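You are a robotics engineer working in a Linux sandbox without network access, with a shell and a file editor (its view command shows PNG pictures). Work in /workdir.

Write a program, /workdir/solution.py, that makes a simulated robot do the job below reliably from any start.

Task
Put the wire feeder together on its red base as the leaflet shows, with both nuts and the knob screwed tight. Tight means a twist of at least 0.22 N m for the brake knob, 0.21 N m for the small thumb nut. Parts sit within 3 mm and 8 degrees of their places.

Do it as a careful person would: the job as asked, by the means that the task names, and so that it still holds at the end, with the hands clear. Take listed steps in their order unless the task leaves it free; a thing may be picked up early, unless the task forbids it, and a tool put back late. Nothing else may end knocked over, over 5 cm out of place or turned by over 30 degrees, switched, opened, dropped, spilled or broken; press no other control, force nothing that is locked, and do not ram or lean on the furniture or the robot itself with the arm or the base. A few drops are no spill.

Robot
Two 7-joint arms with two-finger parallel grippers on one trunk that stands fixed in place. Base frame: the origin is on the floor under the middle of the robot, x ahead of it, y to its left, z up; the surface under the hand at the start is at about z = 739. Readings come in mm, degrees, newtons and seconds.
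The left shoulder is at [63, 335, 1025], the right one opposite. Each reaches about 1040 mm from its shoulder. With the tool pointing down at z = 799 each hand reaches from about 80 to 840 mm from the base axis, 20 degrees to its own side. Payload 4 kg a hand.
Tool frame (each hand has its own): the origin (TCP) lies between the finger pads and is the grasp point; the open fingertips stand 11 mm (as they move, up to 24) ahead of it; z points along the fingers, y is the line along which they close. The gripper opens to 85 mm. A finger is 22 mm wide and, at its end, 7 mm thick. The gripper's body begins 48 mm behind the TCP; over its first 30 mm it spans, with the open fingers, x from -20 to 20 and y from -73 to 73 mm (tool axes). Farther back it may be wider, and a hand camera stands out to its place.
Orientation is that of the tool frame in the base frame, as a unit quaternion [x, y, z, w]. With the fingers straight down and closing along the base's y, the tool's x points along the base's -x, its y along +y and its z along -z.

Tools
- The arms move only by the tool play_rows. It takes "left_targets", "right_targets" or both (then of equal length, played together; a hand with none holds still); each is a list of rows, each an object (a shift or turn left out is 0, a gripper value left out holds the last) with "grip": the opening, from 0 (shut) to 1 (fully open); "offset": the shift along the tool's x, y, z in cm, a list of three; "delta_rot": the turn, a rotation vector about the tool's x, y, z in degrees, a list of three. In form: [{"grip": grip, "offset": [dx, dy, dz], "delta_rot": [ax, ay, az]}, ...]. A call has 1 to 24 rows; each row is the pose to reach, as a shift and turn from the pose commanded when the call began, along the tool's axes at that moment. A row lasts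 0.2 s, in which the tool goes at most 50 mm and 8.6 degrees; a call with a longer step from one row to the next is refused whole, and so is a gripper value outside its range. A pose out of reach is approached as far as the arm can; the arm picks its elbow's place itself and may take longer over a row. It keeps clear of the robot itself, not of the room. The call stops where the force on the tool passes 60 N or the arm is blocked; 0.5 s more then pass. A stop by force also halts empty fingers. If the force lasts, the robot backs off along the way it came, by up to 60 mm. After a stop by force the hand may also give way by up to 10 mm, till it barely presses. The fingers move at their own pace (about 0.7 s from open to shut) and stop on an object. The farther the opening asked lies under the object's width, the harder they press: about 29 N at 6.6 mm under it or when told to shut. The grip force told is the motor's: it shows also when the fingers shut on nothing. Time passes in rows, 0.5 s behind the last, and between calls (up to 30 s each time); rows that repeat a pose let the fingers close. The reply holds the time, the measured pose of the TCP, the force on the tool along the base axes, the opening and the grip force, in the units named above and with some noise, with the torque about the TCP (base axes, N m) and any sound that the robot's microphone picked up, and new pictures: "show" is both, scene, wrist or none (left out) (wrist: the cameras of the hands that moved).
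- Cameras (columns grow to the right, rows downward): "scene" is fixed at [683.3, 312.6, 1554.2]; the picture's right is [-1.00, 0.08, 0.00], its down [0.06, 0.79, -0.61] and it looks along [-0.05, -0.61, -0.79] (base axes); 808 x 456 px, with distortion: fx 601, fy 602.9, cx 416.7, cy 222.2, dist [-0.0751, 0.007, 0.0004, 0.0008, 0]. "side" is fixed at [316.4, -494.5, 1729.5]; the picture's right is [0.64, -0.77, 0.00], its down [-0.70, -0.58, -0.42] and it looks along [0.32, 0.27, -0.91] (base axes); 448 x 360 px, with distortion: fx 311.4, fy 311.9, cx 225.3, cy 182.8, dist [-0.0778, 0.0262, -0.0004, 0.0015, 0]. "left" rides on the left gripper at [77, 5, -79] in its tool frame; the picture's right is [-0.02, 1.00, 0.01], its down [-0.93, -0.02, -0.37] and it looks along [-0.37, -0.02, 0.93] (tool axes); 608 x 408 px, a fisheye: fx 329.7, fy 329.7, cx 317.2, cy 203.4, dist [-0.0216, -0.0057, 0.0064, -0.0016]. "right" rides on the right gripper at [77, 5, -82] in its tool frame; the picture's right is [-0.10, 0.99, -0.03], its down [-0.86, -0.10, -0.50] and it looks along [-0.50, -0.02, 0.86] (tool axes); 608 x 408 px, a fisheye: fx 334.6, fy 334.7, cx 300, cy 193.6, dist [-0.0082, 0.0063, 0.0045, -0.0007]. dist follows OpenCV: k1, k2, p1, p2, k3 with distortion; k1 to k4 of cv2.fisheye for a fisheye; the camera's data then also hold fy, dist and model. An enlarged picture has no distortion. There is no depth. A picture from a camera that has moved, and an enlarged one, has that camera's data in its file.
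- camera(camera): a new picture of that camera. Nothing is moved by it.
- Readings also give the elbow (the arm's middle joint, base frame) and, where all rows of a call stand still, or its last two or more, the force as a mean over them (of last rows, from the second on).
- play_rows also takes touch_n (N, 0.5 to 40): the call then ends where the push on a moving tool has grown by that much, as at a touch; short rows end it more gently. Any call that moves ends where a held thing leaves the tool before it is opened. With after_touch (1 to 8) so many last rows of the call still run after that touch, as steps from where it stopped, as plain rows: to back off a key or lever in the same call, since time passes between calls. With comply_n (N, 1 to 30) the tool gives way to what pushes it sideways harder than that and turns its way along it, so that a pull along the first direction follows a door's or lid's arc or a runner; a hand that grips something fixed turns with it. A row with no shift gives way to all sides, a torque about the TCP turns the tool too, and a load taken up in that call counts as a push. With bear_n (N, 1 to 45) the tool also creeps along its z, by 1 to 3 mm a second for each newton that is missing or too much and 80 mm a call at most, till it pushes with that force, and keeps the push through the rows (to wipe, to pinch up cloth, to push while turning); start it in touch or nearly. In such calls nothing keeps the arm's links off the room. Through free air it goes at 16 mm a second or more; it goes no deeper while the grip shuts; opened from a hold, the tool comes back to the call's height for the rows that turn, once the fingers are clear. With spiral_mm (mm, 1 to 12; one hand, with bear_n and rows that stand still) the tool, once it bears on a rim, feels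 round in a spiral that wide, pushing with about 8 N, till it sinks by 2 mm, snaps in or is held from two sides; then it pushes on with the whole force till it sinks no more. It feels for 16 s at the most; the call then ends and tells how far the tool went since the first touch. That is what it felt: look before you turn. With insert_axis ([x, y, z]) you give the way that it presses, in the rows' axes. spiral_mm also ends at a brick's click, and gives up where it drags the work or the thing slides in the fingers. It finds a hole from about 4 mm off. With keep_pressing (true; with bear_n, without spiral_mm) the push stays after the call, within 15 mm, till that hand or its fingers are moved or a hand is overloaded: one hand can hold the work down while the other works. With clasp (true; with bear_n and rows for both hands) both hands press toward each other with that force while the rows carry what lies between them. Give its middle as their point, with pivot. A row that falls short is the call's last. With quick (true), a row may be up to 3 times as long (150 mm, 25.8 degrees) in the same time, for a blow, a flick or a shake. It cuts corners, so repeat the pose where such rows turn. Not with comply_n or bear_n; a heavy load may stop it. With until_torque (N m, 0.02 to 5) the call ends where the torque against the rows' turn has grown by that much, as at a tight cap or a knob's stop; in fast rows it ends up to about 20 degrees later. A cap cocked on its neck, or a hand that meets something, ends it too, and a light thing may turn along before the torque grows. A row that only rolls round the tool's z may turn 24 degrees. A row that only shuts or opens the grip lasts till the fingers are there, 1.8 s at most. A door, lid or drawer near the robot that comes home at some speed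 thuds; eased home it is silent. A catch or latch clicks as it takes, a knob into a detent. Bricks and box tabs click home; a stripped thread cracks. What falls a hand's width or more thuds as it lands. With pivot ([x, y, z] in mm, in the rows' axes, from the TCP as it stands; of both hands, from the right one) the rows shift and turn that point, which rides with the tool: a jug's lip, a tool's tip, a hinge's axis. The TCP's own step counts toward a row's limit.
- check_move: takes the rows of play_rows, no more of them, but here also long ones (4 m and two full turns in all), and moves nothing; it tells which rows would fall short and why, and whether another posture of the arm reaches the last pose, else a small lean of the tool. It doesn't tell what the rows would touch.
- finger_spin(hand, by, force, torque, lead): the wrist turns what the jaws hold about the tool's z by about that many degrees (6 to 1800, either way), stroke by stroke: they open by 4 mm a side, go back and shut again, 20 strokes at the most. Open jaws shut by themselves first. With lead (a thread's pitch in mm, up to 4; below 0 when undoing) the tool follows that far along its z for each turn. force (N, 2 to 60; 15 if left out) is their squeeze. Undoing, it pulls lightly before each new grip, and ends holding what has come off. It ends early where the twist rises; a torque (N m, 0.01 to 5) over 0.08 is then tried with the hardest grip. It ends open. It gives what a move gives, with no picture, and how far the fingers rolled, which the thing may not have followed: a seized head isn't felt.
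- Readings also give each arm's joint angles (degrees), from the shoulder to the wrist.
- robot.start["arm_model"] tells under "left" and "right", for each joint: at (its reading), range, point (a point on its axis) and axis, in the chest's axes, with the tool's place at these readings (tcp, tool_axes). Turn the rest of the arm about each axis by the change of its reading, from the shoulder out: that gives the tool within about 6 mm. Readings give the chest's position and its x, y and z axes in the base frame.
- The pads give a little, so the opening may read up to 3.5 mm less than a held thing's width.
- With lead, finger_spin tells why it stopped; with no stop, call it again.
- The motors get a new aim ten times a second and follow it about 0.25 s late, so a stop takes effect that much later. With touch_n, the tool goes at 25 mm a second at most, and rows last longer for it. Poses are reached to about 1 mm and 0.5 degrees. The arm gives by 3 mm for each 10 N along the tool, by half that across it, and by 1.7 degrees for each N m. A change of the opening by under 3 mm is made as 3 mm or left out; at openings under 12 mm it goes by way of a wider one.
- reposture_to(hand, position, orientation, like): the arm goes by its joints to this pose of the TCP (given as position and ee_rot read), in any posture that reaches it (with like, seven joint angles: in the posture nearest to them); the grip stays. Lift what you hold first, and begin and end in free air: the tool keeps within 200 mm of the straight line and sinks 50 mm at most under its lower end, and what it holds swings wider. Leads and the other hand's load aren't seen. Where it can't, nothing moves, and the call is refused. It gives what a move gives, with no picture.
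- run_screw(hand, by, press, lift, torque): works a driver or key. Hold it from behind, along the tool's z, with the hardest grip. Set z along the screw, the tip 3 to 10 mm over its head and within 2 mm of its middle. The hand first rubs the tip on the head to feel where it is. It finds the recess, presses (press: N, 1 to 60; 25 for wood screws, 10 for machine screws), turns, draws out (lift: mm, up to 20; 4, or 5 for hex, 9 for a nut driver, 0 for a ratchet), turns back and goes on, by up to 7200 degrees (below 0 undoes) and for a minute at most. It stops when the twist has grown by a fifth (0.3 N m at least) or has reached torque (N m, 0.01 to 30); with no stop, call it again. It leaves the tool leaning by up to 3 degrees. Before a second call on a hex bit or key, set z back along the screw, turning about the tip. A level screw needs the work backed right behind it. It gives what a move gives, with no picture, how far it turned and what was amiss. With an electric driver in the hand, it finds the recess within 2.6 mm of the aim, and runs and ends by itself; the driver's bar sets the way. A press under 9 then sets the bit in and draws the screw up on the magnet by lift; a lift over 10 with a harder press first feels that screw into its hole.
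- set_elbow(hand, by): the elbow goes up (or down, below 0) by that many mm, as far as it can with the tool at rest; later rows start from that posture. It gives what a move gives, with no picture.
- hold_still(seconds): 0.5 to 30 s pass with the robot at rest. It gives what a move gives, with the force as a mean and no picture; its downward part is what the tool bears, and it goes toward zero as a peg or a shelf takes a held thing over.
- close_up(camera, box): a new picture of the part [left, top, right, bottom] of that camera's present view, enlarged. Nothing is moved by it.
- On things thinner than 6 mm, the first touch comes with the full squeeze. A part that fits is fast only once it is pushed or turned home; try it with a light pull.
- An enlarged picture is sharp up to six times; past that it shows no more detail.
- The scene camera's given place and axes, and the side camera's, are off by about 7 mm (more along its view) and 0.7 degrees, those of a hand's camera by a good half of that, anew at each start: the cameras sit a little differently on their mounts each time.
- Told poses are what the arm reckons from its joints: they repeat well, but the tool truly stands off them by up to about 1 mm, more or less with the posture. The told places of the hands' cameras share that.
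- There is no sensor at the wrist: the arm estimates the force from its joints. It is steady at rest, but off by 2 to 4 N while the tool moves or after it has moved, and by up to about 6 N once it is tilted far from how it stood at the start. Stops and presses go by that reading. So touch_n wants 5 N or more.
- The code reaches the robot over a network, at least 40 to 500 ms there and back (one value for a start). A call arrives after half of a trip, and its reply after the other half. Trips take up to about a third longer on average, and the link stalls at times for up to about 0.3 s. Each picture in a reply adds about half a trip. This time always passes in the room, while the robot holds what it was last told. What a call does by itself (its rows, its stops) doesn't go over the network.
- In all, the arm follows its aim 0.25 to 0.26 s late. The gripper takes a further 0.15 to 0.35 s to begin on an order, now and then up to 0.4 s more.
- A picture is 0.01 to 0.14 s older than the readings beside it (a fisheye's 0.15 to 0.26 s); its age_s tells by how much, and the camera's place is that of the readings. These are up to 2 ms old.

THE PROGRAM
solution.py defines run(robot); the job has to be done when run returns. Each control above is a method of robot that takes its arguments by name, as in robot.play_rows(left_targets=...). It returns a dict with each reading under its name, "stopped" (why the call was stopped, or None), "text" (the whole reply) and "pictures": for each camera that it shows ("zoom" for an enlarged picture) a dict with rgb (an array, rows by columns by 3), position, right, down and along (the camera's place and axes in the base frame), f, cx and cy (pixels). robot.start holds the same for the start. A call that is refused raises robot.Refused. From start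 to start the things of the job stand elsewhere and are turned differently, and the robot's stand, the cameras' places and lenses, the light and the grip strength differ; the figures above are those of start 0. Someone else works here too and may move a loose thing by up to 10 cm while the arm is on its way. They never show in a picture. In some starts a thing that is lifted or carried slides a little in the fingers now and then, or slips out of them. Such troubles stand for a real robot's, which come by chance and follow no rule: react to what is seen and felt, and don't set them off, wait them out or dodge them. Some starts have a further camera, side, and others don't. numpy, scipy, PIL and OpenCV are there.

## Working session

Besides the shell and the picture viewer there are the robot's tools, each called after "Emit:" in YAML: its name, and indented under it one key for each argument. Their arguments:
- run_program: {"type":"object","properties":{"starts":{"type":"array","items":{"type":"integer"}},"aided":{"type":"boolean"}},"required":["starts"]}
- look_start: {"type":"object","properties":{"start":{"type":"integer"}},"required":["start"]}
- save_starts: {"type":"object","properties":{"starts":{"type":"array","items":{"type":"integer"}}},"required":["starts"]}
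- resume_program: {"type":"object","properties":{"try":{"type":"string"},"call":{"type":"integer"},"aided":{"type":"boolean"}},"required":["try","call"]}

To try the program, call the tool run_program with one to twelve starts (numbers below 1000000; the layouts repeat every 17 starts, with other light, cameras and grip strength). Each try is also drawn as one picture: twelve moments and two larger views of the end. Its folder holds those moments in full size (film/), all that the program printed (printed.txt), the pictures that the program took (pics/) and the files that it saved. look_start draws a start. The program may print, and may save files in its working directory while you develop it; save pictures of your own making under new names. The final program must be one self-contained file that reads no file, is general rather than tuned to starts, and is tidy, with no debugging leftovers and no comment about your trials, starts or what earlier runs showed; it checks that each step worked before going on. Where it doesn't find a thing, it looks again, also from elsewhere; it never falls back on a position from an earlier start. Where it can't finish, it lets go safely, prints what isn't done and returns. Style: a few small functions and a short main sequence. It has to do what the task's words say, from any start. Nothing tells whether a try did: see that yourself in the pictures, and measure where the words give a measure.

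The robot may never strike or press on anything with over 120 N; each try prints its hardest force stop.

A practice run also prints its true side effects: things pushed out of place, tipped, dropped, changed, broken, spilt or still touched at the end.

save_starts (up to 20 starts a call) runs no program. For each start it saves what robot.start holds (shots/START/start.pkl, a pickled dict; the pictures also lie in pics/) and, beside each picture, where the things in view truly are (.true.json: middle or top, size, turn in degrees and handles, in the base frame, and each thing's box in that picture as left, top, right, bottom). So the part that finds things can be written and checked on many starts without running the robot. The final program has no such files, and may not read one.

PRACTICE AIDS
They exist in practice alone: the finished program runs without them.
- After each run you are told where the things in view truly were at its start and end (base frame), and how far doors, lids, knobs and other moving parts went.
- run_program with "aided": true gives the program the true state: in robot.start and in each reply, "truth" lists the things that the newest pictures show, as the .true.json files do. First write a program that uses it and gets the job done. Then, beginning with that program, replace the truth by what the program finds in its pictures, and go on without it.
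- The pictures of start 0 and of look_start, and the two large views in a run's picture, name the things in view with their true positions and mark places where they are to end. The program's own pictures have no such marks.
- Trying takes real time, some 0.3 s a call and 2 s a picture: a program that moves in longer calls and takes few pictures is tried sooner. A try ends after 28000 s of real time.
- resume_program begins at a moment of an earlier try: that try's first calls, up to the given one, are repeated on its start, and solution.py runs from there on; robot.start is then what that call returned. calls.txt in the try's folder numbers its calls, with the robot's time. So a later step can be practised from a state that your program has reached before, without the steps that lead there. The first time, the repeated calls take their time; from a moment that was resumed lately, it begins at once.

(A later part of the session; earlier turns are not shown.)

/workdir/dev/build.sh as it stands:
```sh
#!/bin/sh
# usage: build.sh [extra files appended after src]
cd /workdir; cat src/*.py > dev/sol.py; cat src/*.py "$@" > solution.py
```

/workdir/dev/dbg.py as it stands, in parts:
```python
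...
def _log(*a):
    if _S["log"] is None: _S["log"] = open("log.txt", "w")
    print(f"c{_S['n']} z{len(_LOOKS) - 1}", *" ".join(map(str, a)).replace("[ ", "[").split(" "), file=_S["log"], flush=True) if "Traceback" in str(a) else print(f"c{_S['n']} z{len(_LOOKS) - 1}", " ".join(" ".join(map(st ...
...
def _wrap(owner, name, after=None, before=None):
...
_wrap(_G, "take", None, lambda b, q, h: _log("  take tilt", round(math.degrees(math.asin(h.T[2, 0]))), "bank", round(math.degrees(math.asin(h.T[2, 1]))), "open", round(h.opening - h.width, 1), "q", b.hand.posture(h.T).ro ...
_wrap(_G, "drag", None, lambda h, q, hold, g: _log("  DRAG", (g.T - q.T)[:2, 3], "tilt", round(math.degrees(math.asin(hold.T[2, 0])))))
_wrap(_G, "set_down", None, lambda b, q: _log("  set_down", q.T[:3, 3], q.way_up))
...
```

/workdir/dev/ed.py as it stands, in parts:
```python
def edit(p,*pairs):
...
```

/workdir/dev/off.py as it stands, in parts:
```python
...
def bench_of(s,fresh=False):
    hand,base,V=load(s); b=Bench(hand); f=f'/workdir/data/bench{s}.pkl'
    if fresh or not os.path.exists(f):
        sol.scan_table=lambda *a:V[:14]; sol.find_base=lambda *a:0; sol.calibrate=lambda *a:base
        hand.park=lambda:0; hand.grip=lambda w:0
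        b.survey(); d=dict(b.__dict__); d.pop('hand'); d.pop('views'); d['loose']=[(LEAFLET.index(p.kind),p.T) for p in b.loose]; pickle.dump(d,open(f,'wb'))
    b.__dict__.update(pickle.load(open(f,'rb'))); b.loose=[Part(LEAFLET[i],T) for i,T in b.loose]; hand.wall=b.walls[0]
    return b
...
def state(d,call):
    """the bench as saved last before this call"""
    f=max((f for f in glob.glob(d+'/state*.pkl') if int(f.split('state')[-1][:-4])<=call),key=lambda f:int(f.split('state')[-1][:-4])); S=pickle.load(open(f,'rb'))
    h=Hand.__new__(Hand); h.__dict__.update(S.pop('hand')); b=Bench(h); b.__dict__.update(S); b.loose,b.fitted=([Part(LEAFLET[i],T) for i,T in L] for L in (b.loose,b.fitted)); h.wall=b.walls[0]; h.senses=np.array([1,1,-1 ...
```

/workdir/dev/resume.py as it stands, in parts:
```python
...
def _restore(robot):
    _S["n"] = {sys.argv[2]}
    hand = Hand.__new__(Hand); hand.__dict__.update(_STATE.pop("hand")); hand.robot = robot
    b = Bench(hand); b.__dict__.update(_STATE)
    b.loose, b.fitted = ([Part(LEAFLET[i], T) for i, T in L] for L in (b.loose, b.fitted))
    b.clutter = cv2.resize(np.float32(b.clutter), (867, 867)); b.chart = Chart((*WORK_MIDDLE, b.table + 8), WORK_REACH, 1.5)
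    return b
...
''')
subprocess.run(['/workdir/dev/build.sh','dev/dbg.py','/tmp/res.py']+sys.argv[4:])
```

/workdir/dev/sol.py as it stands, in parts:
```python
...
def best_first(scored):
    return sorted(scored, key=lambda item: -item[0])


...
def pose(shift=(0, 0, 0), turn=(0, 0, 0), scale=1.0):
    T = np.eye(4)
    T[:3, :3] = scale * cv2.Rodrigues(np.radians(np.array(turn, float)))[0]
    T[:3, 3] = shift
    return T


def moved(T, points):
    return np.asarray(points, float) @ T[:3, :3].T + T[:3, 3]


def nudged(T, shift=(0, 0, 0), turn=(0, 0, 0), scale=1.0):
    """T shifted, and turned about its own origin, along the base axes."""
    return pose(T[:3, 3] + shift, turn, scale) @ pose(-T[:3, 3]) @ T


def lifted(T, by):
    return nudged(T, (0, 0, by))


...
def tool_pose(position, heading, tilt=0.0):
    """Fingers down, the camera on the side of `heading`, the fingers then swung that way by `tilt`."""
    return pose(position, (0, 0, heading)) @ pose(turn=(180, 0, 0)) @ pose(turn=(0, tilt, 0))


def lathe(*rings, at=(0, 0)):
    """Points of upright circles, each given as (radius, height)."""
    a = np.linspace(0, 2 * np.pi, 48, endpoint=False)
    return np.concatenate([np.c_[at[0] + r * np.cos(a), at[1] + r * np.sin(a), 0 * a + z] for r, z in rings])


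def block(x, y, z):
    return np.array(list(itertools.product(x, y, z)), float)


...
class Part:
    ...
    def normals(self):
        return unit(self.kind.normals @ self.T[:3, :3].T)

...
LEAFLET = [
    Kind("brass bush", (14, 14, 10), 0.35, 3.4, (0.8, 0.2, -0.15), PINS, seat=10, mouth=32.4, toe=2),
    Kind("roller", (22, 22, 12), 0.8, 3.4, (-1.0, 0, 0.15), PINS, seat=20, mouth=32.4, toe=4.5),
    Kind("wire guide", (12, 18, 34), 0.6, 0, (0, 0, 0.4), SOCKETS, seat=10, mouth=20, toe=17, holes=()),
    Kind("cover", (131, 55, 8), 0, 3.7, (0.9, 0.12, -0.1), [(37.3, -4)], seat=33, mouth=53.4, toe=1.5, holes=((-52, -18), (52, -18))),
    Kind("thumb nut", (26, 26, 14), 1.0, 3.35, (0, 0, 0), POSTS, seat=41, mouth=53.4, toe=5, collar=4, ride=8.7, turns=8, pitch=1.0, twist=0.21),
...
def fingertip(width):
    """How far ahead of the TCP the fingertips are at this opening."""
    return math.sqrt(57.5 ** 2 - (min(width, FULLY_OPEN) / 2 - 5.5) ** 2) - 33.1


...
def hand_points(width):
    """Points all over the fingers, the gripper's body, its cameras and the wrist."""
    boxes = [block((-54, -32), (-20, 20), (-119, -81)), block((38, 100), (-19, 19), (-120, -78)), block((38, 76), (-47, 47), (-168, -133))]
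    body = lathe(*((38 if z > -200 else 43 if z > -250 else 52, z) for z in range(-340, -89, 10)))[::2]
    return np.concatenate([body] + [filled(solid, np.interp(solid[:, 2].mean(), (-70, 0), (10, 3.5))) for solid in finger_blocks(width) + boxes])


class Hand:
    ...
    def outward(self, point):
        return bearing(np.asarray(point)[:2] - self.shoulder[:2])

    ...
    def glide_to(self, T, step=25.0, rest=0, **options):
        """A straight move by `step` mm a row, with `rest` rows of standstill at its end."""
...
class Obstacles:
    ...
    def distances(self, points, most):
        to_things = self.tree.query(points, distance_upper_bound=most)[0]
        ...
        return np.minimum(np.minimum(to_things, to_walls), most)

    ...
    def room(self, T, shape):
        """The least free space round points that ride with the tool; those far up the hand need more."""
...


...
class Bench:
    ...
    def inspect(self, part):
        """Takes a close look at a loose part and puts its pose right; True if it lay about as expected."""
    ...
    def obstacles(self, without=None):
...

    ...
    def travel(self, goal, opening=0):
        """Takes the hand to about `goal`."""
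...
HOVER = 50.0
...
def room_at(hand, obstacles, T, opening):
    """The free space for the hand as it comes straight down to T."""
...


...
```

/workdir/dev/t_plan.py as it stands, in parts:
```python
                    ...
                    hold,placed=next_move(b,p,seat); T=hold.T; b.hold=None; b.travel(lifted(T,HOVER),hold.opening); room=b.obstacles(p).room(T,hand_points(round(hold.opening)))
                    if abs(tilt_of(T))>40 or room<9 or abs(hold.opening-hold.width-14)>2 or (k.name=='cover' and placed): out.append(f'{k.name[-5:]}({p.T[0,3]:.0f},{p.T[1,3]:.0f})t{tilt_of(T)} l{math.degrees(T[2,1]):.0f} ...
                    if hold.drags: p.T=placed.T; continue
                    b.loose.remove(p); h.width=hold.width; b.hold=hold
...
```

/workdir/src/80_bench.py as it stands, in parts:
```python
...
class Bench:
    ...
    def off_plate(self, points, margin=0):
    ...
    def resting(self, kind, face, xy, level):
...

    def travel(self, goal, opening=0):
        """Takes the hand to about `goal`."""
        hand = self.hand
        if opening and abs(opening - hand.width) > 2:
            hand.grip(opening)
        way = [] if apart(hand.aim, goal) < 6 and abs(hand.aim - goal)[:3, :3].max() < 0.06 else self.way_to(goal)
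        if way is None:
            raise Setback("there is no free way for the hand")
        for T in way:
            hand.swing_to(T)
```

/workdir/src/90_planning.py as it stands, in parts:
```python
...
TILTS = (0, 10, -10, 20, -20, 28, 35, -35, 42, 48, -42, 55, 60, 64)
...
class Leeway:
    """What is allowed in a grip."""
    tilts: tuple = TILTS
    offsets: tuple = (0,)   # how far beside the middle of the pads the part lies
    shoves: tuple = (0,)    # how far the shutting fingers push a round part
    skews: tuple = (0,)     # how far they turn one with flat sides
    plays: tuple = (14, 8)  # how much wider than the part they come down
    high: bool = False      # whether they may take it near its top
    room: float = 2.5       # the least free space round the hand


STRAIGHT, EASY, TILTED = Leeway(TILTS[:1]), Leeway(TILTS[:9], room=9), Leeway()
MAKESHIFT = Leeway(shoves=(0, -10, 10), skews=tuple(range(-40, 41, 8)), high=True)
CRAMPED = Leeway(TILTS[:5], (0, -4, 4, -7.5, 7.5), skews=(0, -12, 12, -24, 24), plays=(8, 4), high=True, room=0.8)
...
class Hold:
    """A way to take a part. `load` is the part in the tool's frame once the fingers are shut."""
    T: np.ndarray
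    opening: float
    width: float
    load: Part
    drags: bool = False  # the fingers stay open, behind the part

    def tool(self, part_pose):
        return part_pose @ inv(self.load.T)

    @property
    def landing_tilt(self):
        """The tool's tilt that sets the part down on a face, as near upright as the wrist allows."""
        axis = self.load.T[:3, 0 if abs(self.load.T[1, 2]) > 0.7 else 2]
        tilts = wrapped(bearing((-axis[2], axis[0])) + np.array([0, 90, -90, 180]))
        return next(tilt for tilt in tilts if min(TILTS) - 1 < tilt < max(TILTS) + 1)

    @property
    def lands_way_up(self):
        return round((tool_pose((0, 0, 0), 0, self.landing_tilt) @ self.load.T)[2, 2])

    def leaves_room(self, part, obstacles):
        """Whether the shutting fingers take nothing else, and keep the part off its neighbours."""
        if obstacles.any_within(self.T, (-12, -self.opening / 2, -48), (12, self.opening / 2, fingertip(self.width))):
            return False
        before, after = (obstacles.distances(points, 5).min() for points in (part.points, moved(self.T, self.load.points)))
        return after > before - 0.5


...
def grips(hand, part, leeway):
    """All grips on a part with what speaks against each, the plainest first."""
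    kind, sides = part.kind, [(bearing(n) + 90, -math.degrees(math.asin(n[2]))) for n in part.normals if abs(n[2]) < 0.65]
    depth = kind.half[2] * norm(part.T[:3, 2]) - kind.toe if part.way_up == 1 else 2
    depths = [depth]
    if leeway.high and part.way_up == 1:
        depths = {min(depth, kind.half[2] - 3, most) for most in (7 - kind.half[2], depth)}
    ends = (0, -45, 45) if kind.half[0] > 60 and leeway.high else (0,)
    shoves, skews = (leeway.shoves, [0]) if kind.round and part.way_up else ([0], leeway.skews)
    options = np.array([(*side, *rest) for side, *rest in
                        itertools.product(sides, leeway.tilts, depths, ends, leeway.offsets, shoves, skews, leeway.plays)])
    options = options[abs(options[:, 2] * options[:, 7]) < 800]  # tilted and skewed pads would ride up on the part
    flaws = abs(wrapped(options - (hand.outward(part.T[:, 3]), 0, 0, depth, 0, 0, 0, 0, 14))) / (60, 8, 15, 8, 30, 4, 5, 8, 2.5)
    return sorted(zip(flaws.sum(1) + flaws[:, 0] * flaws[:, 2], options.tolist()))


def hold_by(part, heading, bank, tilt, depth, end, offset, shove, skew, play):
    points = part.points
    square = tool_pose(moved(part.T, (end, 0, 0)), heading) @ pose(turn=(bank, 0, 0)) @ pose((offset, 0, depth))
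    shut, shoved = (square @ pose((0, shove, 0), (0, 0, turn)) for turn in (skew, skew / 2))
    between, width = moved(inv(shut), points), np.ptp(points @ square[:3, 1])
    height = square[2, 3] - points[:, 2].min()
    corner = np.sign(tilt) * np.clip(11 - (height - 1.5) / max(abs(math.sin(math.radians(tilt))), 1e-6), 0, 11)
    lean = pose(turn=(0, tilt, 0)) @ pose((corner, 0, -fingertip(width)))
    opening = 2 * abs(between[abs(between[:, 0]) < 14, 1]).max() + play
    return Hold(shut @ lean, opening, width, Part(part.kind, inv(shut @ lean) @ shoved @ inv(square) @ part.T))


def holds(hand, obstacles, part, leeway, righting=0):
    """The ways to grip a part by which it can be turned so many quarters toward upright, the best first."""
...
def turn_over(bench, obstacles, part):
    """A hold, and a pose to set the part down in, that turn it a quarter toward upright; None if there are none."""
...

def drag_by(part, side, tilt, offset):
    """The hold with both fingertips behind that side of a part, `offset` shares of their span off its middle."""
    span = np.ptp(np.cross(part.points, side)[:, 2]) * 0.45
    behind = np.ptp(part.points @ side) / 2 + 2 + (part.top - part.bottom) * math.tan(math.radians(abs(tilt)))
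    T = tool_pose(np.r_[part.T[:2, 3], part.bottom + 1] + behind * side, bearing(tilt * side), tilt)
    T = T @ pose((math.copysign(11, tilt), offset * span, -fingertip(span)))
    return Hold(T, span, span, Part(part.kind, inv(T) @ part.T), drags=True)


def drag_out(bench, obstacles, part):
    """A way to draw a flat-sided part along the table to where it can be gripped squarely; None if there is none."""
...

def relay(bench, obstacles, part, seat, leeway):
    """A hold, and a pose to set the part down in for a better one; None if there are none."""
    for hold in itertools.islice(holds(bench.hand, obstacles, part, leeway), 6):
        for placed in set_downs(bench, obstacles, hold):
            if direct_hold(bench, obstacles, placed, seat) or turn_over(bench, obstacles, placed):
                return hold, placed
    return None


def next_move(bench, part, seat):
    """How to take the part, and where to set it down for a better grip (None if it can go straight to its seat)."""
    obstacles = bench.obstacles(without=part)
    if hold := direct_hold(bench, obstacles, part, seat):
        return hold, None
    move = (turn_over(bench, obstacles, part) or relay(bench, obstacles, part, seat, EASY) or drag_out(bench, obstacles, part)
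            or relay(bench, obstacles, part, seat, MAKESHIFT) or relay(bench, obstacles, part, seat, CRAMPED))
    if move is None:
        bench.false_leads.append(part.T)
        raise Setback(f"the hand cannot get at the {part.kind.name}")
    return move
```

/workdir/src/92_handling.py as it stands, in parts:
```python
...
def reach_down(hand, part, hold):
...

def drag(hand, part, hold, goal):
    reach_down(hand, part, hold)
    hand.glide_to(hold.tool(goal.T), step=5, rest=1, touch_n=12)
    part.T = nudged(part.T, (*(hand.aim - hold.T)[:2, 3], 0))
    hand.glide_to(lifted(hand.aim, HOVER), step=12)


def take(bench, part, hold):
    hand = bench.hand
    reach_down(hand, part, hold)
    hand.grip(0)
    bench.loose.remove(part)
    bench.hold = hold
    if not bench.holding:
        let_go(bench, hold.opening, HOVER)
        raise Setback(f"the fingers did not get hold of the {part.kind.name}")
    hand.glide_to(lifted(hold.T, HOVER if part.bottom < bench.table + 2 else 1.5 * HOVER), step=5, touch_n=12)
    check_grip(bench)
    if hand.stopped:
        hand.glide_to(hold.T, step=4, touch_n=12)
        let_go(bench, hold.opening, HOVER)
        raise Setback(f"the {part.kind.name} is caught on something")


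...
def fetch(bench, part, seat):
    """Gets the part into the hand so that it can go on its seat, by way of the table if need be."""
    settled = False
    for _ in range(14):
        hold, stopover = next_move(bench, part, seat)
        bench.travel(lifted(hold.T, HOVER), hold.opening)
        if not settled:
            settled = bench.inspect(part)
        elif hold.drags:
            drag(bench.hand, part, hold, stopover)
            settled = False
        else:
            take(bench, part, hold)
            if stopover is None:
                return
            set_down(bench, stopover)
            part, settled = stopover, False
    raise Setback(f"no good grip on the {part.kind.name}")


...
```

```bash
cd /workdir
cut -c1-140 runs/038_start44/log.txt | head -40; python3 dev/t_ov.py 4 -0.5 038s44:0,1,2,3
```

```text
c503 z-1 COVER (37.3, -4)
c507 z0 inspect [777.07 -410.68] moved [1.99 -0.23] up 1 sup [0.99 0.9 0.78] True
c507 z0 DRAG [0.57 19.99] tilt -26
c508 z0 .glide reach_down off [-0.34 -0.06 -0.13] rot [-0.07 0.03 -0.05] F [0.3, 0.2, 1.2] q3 1.7
c509 z0 .glide reach_down off [-0.54 -0.06 0.26] rot [-0.07 0.03 -0.05] F [0.0, -0.7, 1.2] q3 1.7
c510 z0 .glide drag off [-0.41 -0.15 -0.04] rot [0.01 0.11 -0.07] F [-0.1, -0.1, 2.9] q3 1.7
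c511 z0 .glide drag off [-0.24 -0.61 -0.25] rot [0.01 0.08 -0.04] F [0.3, -1.1, 1.2] q3 1.4
c515 z1 inspect [778.41 -392.41] moved [0.74 -1.78] up 1 sup [0.73 0.98 0.54] True
c518 z1 take tilt 42 bank 0 open 14.0 q [-3. 56. 5. 93. 26. -13. -25.]
c519 z1 .glide reach_down off [0.21 -0.65 -0.82] rot [0.16 0.01 0.02] F [0.4, -0.4, -0.2] q3 6.0
c520 z1 .glide reach_down off [0.41 -0.25 -0.12] rot [0.12 0.01 0.13] F [0.7, 0.1, 0.0] q3 8.4
c522 z1 .glide take off [0.01 -0.45 0.08] rot [0.16 0.01 0.02] F [1.7, 0.2, -0.2] q3 2.5
c522 z1 set_down [680. -310. 738.65] 1
c525 z1 .glide set_down off [-0.23 -0.16 -0.02] rot [-0.03 -0.08 -0.07] F [1.4, -1.1, 1.1] q3 4.5
c526 z1 .glide set_down off [0.07 -0.56 -0.02] rot [-0.03 -0.08 -0.07] F [1.1, -0.2, 0.2] q3 5.0
c528 z1 .glide let_go off [-0.42 -0.56 0.24] rot [-0. -0.14 -0.21] F [-1.5, -1.3, 0.1] q3 2.5
c532 z2 inspect [679.61 -310.48] moved [-0.39 -0.48] up 1 sup [1. 0.9 0.9] True
c532 z2 take tilt 0 bank 0 open 14.0 q [2. 59. -0. 65. -0. 56. 134.]
c533 z2 .glide reach_down off [-0.51 -0.12 -0.07] rot [-0.19 -0.17 0.13] F [-0.1, 0.0, 2.0] q3 -1.0
c534 z2 .glide reach_down off [-0.11 -0.42 0.12] rot [-0.19 -0.17 0.13] F [1.3, 1.0, 0.1] q3 -1.1
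c536 z2 .glide take off [0.09 -0.02 0.12] rot [-0.13 -0.32 0.13] F [1.2, 1.1, -0.1] q3 -1.7
c541 z3 base d [0.86 -0.45] 0.16 sup [0.97 0.98] True
c543 z4 load d [0. -0.42 -0.96] [-0. 0. -0.] sup [0.94 0.98 0.94] w 1.0 None
c544 z4 .glide put_on off [0.07 -0.41 -0.1] rot [0. -0. -0.02] F [1.5, 0.0, 0.3] q3 0.7
c546 z4 .glide glide_to off [0.04 -0.07 2.32] rot [-0.12 0.11 -0.06] F [1.8, 0.2, 5.4] q3 0.8
c546 z4 .glide level_to off [0.04 -0.07 2.32] rot [-0.12 0.11 -0.06] F [1.8, 0.2, 5.4] q3 0.8
c546 z4 put_on: over seat 1.12
c548 z4 .glide let_go off [-0.06 0.03 0.73] rot [-0.11 -0. -0.06] F [0.7, 1.0, 0.0] q3 0.8
c550 z5 base d [-0.26 0.38] -0.17 sup [0.99 0.23 0.93 0.86 0.78 0.94 0.7] True
c552 z6 height -0.42 sup [0.83 0.86 0.86] True
c553 z6 .glide level_to off [0.14 -0.57 0.3] rot [-0.11 -0. -0.06] F [0.9, -0.1, 0.6] q3 0.8
c554 z6 END cpu 8 fitted 13Traceback (most recent call last):
  File "/workdir/dev/t_ov.py", line 7, in <module>
    for l in looks('/workdir/runs/'+r,list(map(int,ix.split(',')))):
             ~~~~~^^^^^^^^^^^^^^^^^^^^^^^^^^^^^^^^^^^^^^^^^^^^^^^^^
  File "/workdir/dev/off.py", line 35, in looks
    r=Run(d); L=pickle.load(open(d+'/looks.pkl','rb')); out=[]
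  File "/workdir/dev/off.py", line 18, in __init__
    s.d=d; s.start=pickle.load(open(d+'/start.pkl','rb')); s.hand=Hand(s,'right'); s.files=sorted(glob.glob(d+'/pics/*zoom*.png'))
                                                                  ~~~~^^^^^^^^^^^
  File "/workdir/dev/sol.py", line 427, in __init__
    self.lens = robot.start["pictures"][side]
                ~~~~~~~~~~~~~~~~~~~~~~~^^^^^^
KeyError: 'right'
```

View /workdir/view/a.png

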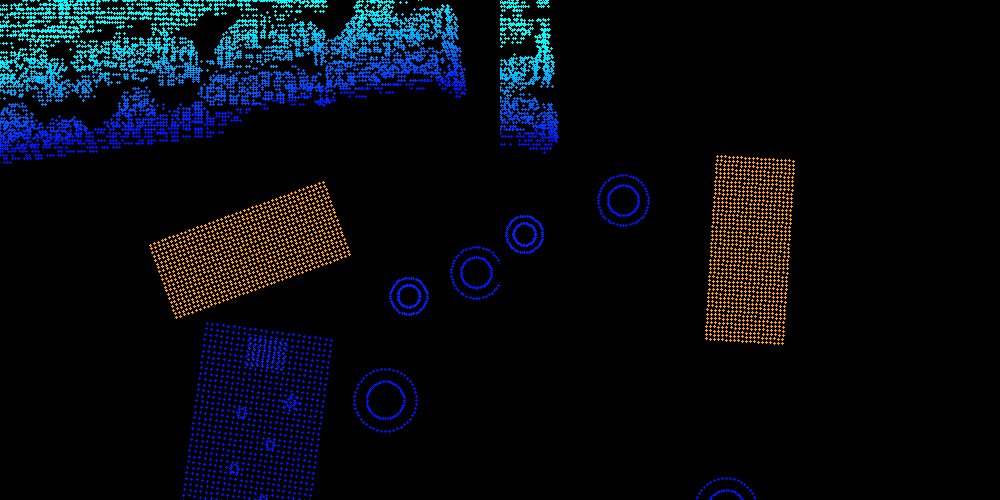

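```bash
cd /workdir && cat > /tmp/x.py <<'E'
def _run(robot):
    b = _restore(robot); h = b.hand
    for name, tilt, heading, opening, off, d in (("cover", 28, -35, 0, 18, (0, 40)), ("thumb nut", 0, 30, 0, 0, (-30, 0)), ("cork ring", 0, 90, 0, 0, (0, 40))):
        part = min((p for p in b.loose if p.kind.name == name), key=lambda p: p.T[0, 3])
        for i in range(2):
            T = tool_pose((part.T[0, 3], part.T[1, 3] + off, part.top), heading, tilt) @ pose((9 * np.sign(tilt), 0, -fingertip(opening)))
            _log("room", room_at(h, b.obstacles(part), T, opening))
            b.travel(lifted(T, HOVER), 1e-3)
            if i == 0: b.inspect(part)
        h.glide_to(lifted(T, 5), step=5, rest=2)
        h.glide_to(lifted(T, -6), step=1, touch_n=5)
        h.glide_to(nudged(h.aim, (0, 0, -1.5)), step=1, rest=2)
        h.glide_to(nudged(h.aim, (*d, 0)), step=3, rest=1)
        h.glide_to(lifted(h.aim, HOVER), step=8)
        part.T = nudged(part.T, (d[0] * .7, d[1] * .7, 0))
        try: b.inspect(part)
        except Setback: part.T = nudged(part.T, (-d[0] * .6, -d[1] * .6, 0)); b.inspect(part)
E
python3 dev/resume.py '036_start44' 559 1 /tmp/x.py
```

```text
(no output)
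```

Emit:
resume_program:
  try: "036_start44"
  call: 559

```text
start 44: the program ran to its end; ended at 1096 s after 32 calls; force stops 0; side effects: none; picture: runs/039_start44/film.png
truly, at the start (base frame, mm): feeder base middle [599.0, -156.0, 774.0], turned 0.0 degrees; cork brake ring middle [577.0, -390.0, 740.0], turned 39.0 degrees; feed spool middle [759.0, 174.0, 751.0], turned -4.0 degrees; wide pressure ring middle [813.0, -311.0, 740.0], turned -177.0 degrees; brass bush middle [811.0, -152.0, 740.0], turned -136.0 degrees; grooved roller middle [752.0, -39.0, 741.0], turned 39.0 degrees; brass bush middle [684.0, -297.0, 740.0], turned -105.0 degrees; grooved roller middle [576.0, 122.0, 741.0], turned -174.0 degrees; brass bush middle [441.0, -306.0, 740.0], turned 85.0 degrees; grooved roller middle [599.0, -47.0, 741.0], turned -169.0 degrees; brass bush middle [409.0, 57.0, 740.0], turned -131.0 degrees; grooved roller middle [504.0, -350.0, 741.0], turned 162.0 degrees; brass bush middle [558.0, 21.0, 740.0], turned 46.0 degrees; grooved roller middle [639.0, -247.0, 741.0], turned 127.0 degrees; wire guide middle [612.0, 69.0, 753.0], turned 178.0 degrees; wire guide middle [706.0, 136.0, 753.0], turned 1.0 degrees
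truly, at the end (base frame, mm): feeder base middle [599.0, -156.0, 774.0], turned 0.0 degrees; cork brake ring middle [576.0, -351.0, 740.0], turned 39.0 degrees; feed spool middle [759.0, 174.0, 751.0], turned -4.0 degrees; wide pressure ring middle [813.0, -311.0, 740.0], turned -177.0 degrees; brass bush middle [682.0, -143.0, 751.0], turned -90.0 degrees; grooved roller middle [682.0, -143.0, 763.0], turned 74.0 degrees; brass bush middle [660.0, -169.0, 751.0], turned -168.0 degrees; grooved roller middle [661.0, -169.0, 763.0], turned 104.0 degrees; brass bush middle [596.0, -144.0, 751.0], turned 87.0 degrees; grooved roller middle [639.0, -144.0, 763.0], turned 177.0 degrees; brass bush middle [618.0, -169.0, 751.0], turned -176.0 degrees; grooved roller middle [596.0, -144.0, 763.0], turned -107.0 degrees; brass bush middle [639.0, -144.0, 751.0], turned 25.0 degrees; grooved roller middle [618.0, -169.0, 763.0], turned 76.0 degrees; wire guide middle [549.0, -157.0, 764.0], turned -180.0 degrees; wire guide middle [729.0, -156.0, 764.0], turned 1.0 degrees
fitted 12 calls 591 time 1096.2 elbow 139
```

```bash
cd /workdir && cut -c1-150 runs/039_start44/log.txt | sed -E 's/rot \[[^]]*\]//' | head -50
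```

```text
c559 z-1 room 9.742280507281546
c563 z0 inspect [778.01 -432.31] moved [0.75 -2.21] up 1 sup [1. 0.98] True
c563 z0 room 7.492022988993394
c564 z0 .glide _run off [0.16 0.36 -0.48]  F [0.2, -0.2, 1.6] q3 3.4
c565 z0 stop: play_rows stopped in row 10 (right hand): the force on the tool changed by as much as was asked [775.6 -411.5 769.8] [0.5 0. 1.8] w 0.0
c565 z0 .glide _run off [0.36 0.86 7.62]  F [0.5, 0.0, 1.8] q3 3.6
c566 z0 .glide _run off [0.7 -1. 1.3]  F [0.6, 0.7, 4.3] q3 3.6
c567 z0 .glide _run off [1.11 -1.61 1.48]  F [-0.4, -0.9, 3.1] q3 5.5
c568 z0 .glide _run off [-0.38 -0.64 -0.25]  F [-0.6, -1.1, -0.9] q3 3.9
c570 z1 inspect [780.01 -393.7] moved [2. 10.61] up 1 sup [0.98 0.98] False
c570 z1 room 12.0
c573 z2 inspect [531.2 68.82] moved [0.2 -0.18] up 1 sup [0.94 0.68] True
c573 z2 room 12.0
c574 z2 .glide _run off [-0.3 -0.42 -0.33]  F [1.6, -0.4, 0.2] q3 -0.3
c575 z2 stop: play_rows stopped in row 9 (right hand): the force on the tool changed by as much as was asked [531.3 68.5 773.8] [1.4 0. 0.5] w 0.0
c575 z2 .glide _run off [0.1 -0.32 6.57]  F [1.4, 0.0, 0.5] q3 -0.3
c576 z2 .glide _run off [0.1 0.1 1.4]  F [1.7, 0.3, 2.9] q3 -0.3
c577 z2 .glide _run off [1.6 0.1 1.2]  F [3.3, 0.1, 4.2] q3 -0.3
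c578 z2 .glide _run off [0.02 0.52 -0.12]  F [1.3, -0.6, 1.2] q3 -0.5
c580 z3 inspect [502.2 68.22] moved [-8. -0.6] up 1 sup [0.93 0.67] False
c580 z3 room 12.0
c584 z4 inspect [576.98 -391.09] moved [-0.02 -0.09] up 1 sup [0.97 0.99] True
c584 z4 room 12.0
c585 z4 .glide _run off [0.02 0.19 -0.46]  F [1.0, 0.7, 0.7] q3 3.5
c586 z4 stop: play_rows stopped in row 9 (right hand): the force on the tool changed by as much as was asked [577. -390.7 768.3] [0.1 -0.8 0.7] w 0.0
c586 z4 .glide _run off [0.02 0.39 6.44]  F [0.1, -0.8, 0.7] q3 3.4
c587 z4 .glide _run off [0.2 0. 1.5]  F [0.2, -0.9, 2.9] q3 3.3
c588 z4 .glide _run off [0.1 -1.09 1.4]  F [0.0, -0.5, 3.4] q3 3.4
c589 z4 .glide _run off [0.1 -1.09 0.27]  F [0.6, -0.4, 0.5] q3 3.2
c591 z5 inspect [576.33 -351.46] moved [-0.66 11.63] up 1 sup [0.95 0.99] False
c591 z5 END cpu 5 fitted 12
```

```bash
cd /workdir
cat > /tmp/e.py <<'E'
import sys; sys.path.insert(0,'/workdir/dev')
from ed import edit
edit('src/90_planning.py',
(('def drag_by(','def relay('),'''def presses(hand, obstacles, part):
    """Tool poses with the shut fingertips on top of a part, the best first."""
    crown, found = part.points[part.points[:, 2] > part.top - 1], []
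    middle = crown.mean(0)
    for turn, tilt, side in itertools.product(range(-150, 151, 15), (0, 15, 28, 42), block((0, -1, 1), (0, -1, 1), [0])):
        square = tool_pose(middle, hand.outward(middle) + turn)
        aim = moved(square, 20 * side)
        spot = middle + 0.85 * (crown[norm(crown - aim, axis=1).argmin()] - middle) * side.any()
        T = nudged(square, spot - middle) @ pose(turn=(0, tilt, 0)) @ pose((9 * np.sign(tilt), 0, -fingertip(0)))
        if (room := room_at(hand, obstacles, T, 0)) > CRAMPED.room:
            found.append((room - tilt / 15 - abs(turn) / 60 - norm(side), T))
    return [T for _, T in best_first(found)]


def slide_ways(bench, obstacles, part):
    """Straight shifts along which a part touches nothing, first those that end in the open and within reach."""
    things, points, found = obstacles.tree.data, part.points[::3] * (1, 1, 0), []
    level = Obstacles(things[(things[:, 2] > part.T[2, 3] - 2) & (things[:, 2] < part.top + 20)] * (1, 1, 0), obstacles.walls, 0)
    least = level.distances(points, 4).min() - 1
    for way in lathe((1, 0)):
        for length in range(3, 120, 3):
            place, gap = part.T[:3, 3] + length * way, level.distances(points + length * way, 60).min()
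            if gap < max(least, 0.3) or bench.off_plate(place) != bench.off_plate(part.T[:3, 3]) or place[0] < bench.front:
                break
            if length % 12 == 0:
                found.append((gap - 0.2 * length - 0.4 * max(0, norm((place - bench.hand.shoulder)[:2]) - 690), length * way))
    return [shift for _, shift in best_first(found)]


def slide_out(bench, obstacles, part):
    """A way to draw a part along by its top, and a pose in which it can then be gripped; None if there are none."""
    hand, starts = bench.hand, presses(bench.hand, obstacles, part)[:20]
    for shift in slide_ways(bench, obstacles, part)[:30]:
        goal = Part(part.kind, nudged(part.T, shift))
        for T in starts:
            if all(room_at(hand, obstacles, nudged(T, share * shift), 0) > CRAMPED.room for share in np.linspace(1, 0, 16)):
                if next(holds(hand, obstacles, goal, TILTED), None):
                    return Hold(T, 0, 0, Part(part.kind, inv(T) @ part.T)), goal
                break
    return None


'''),
("    drags: bool = False  # the fingers stay open, behind the part\n",""),
('''once the fingers are shut."""''','''once the fingers are shut.

    With no opening, the part is only pressed on and drawn along.
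    """'''),
('''    shoves: tuple = (0,)    # how far the shutting fingers push a round part
    skews: tuple = (0,)     # how far they turn one with flat sides
''','''    skews: tuple = (0,)     # how far the shutting fingers turn a part with flat sides
'''),
('Leeway(shoves=(0, -10, 10), skews','Leeway(skews'),('Leeway(TILTS[:9], room=9)','Leeway(room=7)'),
('    shoves, skews = (leeway.shoves, [0]) if kind.round and part.way_up else ([0], leeway.skews)\n','    skews = [0] if kind.round and part.way_up else leeway.skews\n'),
('leeway.offsets, shoves, skews','leeway.offsets, skews'),('options[:, 7]','options[:, 6]'),
('depth, 0, 0, 0, 0, 14))) / (60, 8, 15, 8, 30, 4, 5, 8, 2.5)','depth, 0, 0, 0, 14))) / (60, 8, 15, 8, 30, 4, 8, 2.5)'),
('offset, shove, skew, play','offset, skew, play'),
('shut, shoved = (square @ pose((0, shove, 0), (0, 0, turn))','shut, turned = (square @ pose(turn=(0, 0, turn))'),('@ shoved @','@ turned @'),
('''    move = (turn_over(bench, obstacles, part) or relay(bench, obstacles, part, seat, EASY) or drag_out(bench, obstacles, part)
            or relay(bench, obstacles, part, seat, MAKESHIFT) or relay(bench, obstacles, part, seat, CRAMPED))
''','''    lies_flat = np.ptp(part.points, axis=0).argmin() == 2 and abs(part.normals[:, 2]).max() > 0.995
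    move = (turn_over(bench, obstacles, part) or relay(bench, obstacles, part, seat, EASY)
            or lies_flat and slide_out(bench, obstacles, part) or relay(bench, obstacles, part, seat, MAKESHIFT)
            or relay(bench, obstacles, part, seat, CRAMPED) or slide_out(bench, obstacles, part))
'''))
edit('src/92_handling.py',
(('def drag(','def take('),'''def slide(hand, part, hold, goal):
    reach_down(hand, part, hold)
    hand.glide_to(lifted(hold.T, -2), step=1, rest=2)
    hand.glide_to(lifted(hold.tool(goal.T), -2), step=3, rest=1, touch_n=12)
    part.T = nudged(part.T, (*(hand.aim - hold.T)[:2, 3], 0))
    hand.glide_to(lifted(hand.aim, HOVER), step=8)


'''),
('''        elif hold.drags:
            drag(''','''        elif not hold.opening:
            slide('''))
edit('src/80_bench.py',('def travel(self, goal, opening=0):','def travel(self, goal, opening=None):'),('if opening and abs(','if opening is not None and abs('))
edit('dev/t_plan.py',("if hold.drags else","if not hold.opening else"),("if hold.drags: p.T","if not hold.opening: p.T"))
edit('dev/dbg.py',('_wrap(_G, "drag"','_wrap(_G, "slide"'),('"  DRAG"','"  SLIDE"'))
E
python3 /tmp/e.py && dev/build.sh dev/dbg.py; cat > /tmp/a.py <<'E'
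import sys; sys.path.insert(0,'/workdir/dev')
from off import *
cv2.setNumThreads(1)
def tell(tag,b,p):
    k=p.kind; t=time.time(); seat=pose((*k.places[-1],k.seat+k.half[2]))
    try:
        h,pl=next_move(b,p,seat); print(tag,k.name[-5:],'tilt',round(math.degrees(math.asin(h.T[2,0]))),'play',round(h.opening-h.width) if h.opening else f'SLIDE {(inv(b.base)@(pl.T-p.T))[:2,3].round()}','room',round(b.obstacles(p).room(h.T,hand_points(round(h.opening))),1),round(time.time()-t),'s',flush=True)
    except Setback as e: print(tag,e,round(time.time()-t),len(presses(b.hand,b.obstacles(p),p)),len(slide_ways(b,b.obstacles(p),p)),flush=True)
for d,c in (('035_start46',1340),('035_start30',295),('035_start31',365),('035_start46',503),('036_start44',619)):
    b=state('/workdir/runs/'+d,c); tell(d,b,b.loose[-1])
C={8:'3(106,-19)1 9(97,4)1',3:'1(-17,-2)1 0(-28,1)1 6(4,-27)1 2(48,5)1'}
steps=[(q,pl) for q in LEAFLET for pl in q.places]
for s,cs in C.items():
  b=bench_of(s); L=list(b.loose)
  for c in cs.split():
    j=int(c.split('(')[0]); xy=eval(c[c.index('('):-1]); k,pl=steps[j]
    b.fitted=[Part(q,pose((*p,q.seat+q.half[2]))) for q,p in steps[:j]]; b.loose=[p for p in L if LEAFLET.index(p.kind)>LEAFLET.index(k)]
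    p=b.resting(k,k.faces[0],moved(b.base,(*xy,0))[:2],b.table+10*b.scale); b.loose.append(p); tell(c,b,p)
E
export OMP_NUM_THREADS=1 OPENBLAS_NUM_THREADS=1; (python3 /tmp/a.py > /tmp/o1 2>&1 & python3 dev/t_plan.py c 1 3 6 7 10 13 14 > /tmp/o2 2>&1; wait); cat /tmp/o1 /tmp/o2
```

```text
035_start46 cover tilt 6 play 24 room 2.4 11 s
035_start30  bush tilt 15 play SLIDE [-23.  39.] room 6.7 27 s
035_start31 the hand cannot get at the brass bush 102 129 11
035_start46 the hand cannot get at the roller 79 592 5
036_start44 cover tilt 42 play SLIDE [-27.  36.] room 12.0 1 s
3(106,-19)1  bush tilt 0 play SLIDE [ 27. -24.] room 2.3 19 s
9(97,4)1 oller tilt 0 play SLIDE [ 2. 36.] room 4.7 27 s
1(-17,-2)1  bush tilt 0 play SLIDE [-12.  43.] room 5.7 18 s
0(-28,1)1  bush tilt 28 play SLIDE [11. 43.] room 6.4 17 s
6(4,-27)1 oller tilt 0 play SLIDE [ 29. -17.] room 10.3 19 s
2(48,5)1  bush tilt 15 play SLIDE [ 9. 32.] room 5.5 28 s
1 58 15s 1s | guide(982,-29)t48 l0 r11 p17
3 69 17s 1s | cover(782,-44)t28 l0 r6 p24 | spool(741,314)t42 l0 r12 p14 |  knob(804,331)t60 l0 r12 p14
6 69 12s 1s |  bush(702,-396)t42 l0 r12 p14 |  bush(758,273)t42 l0 r12 p14 | cover(727,-44)t10 l0 r12 p14
7 68 14s 1s | cover(753,-362)t42 l0 r9 p8
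10 64 13s 1s | cover(775,-408)t0 l0 r12 DRAG36 | cover(742,-394)t42 l0 r12 p14
13 58 12s 1s | spool(961,-98)t42 l0 r12 DRAG72
14 70 15s 1s | oller(881,-476)t42 l0 r3 DRAG108
```

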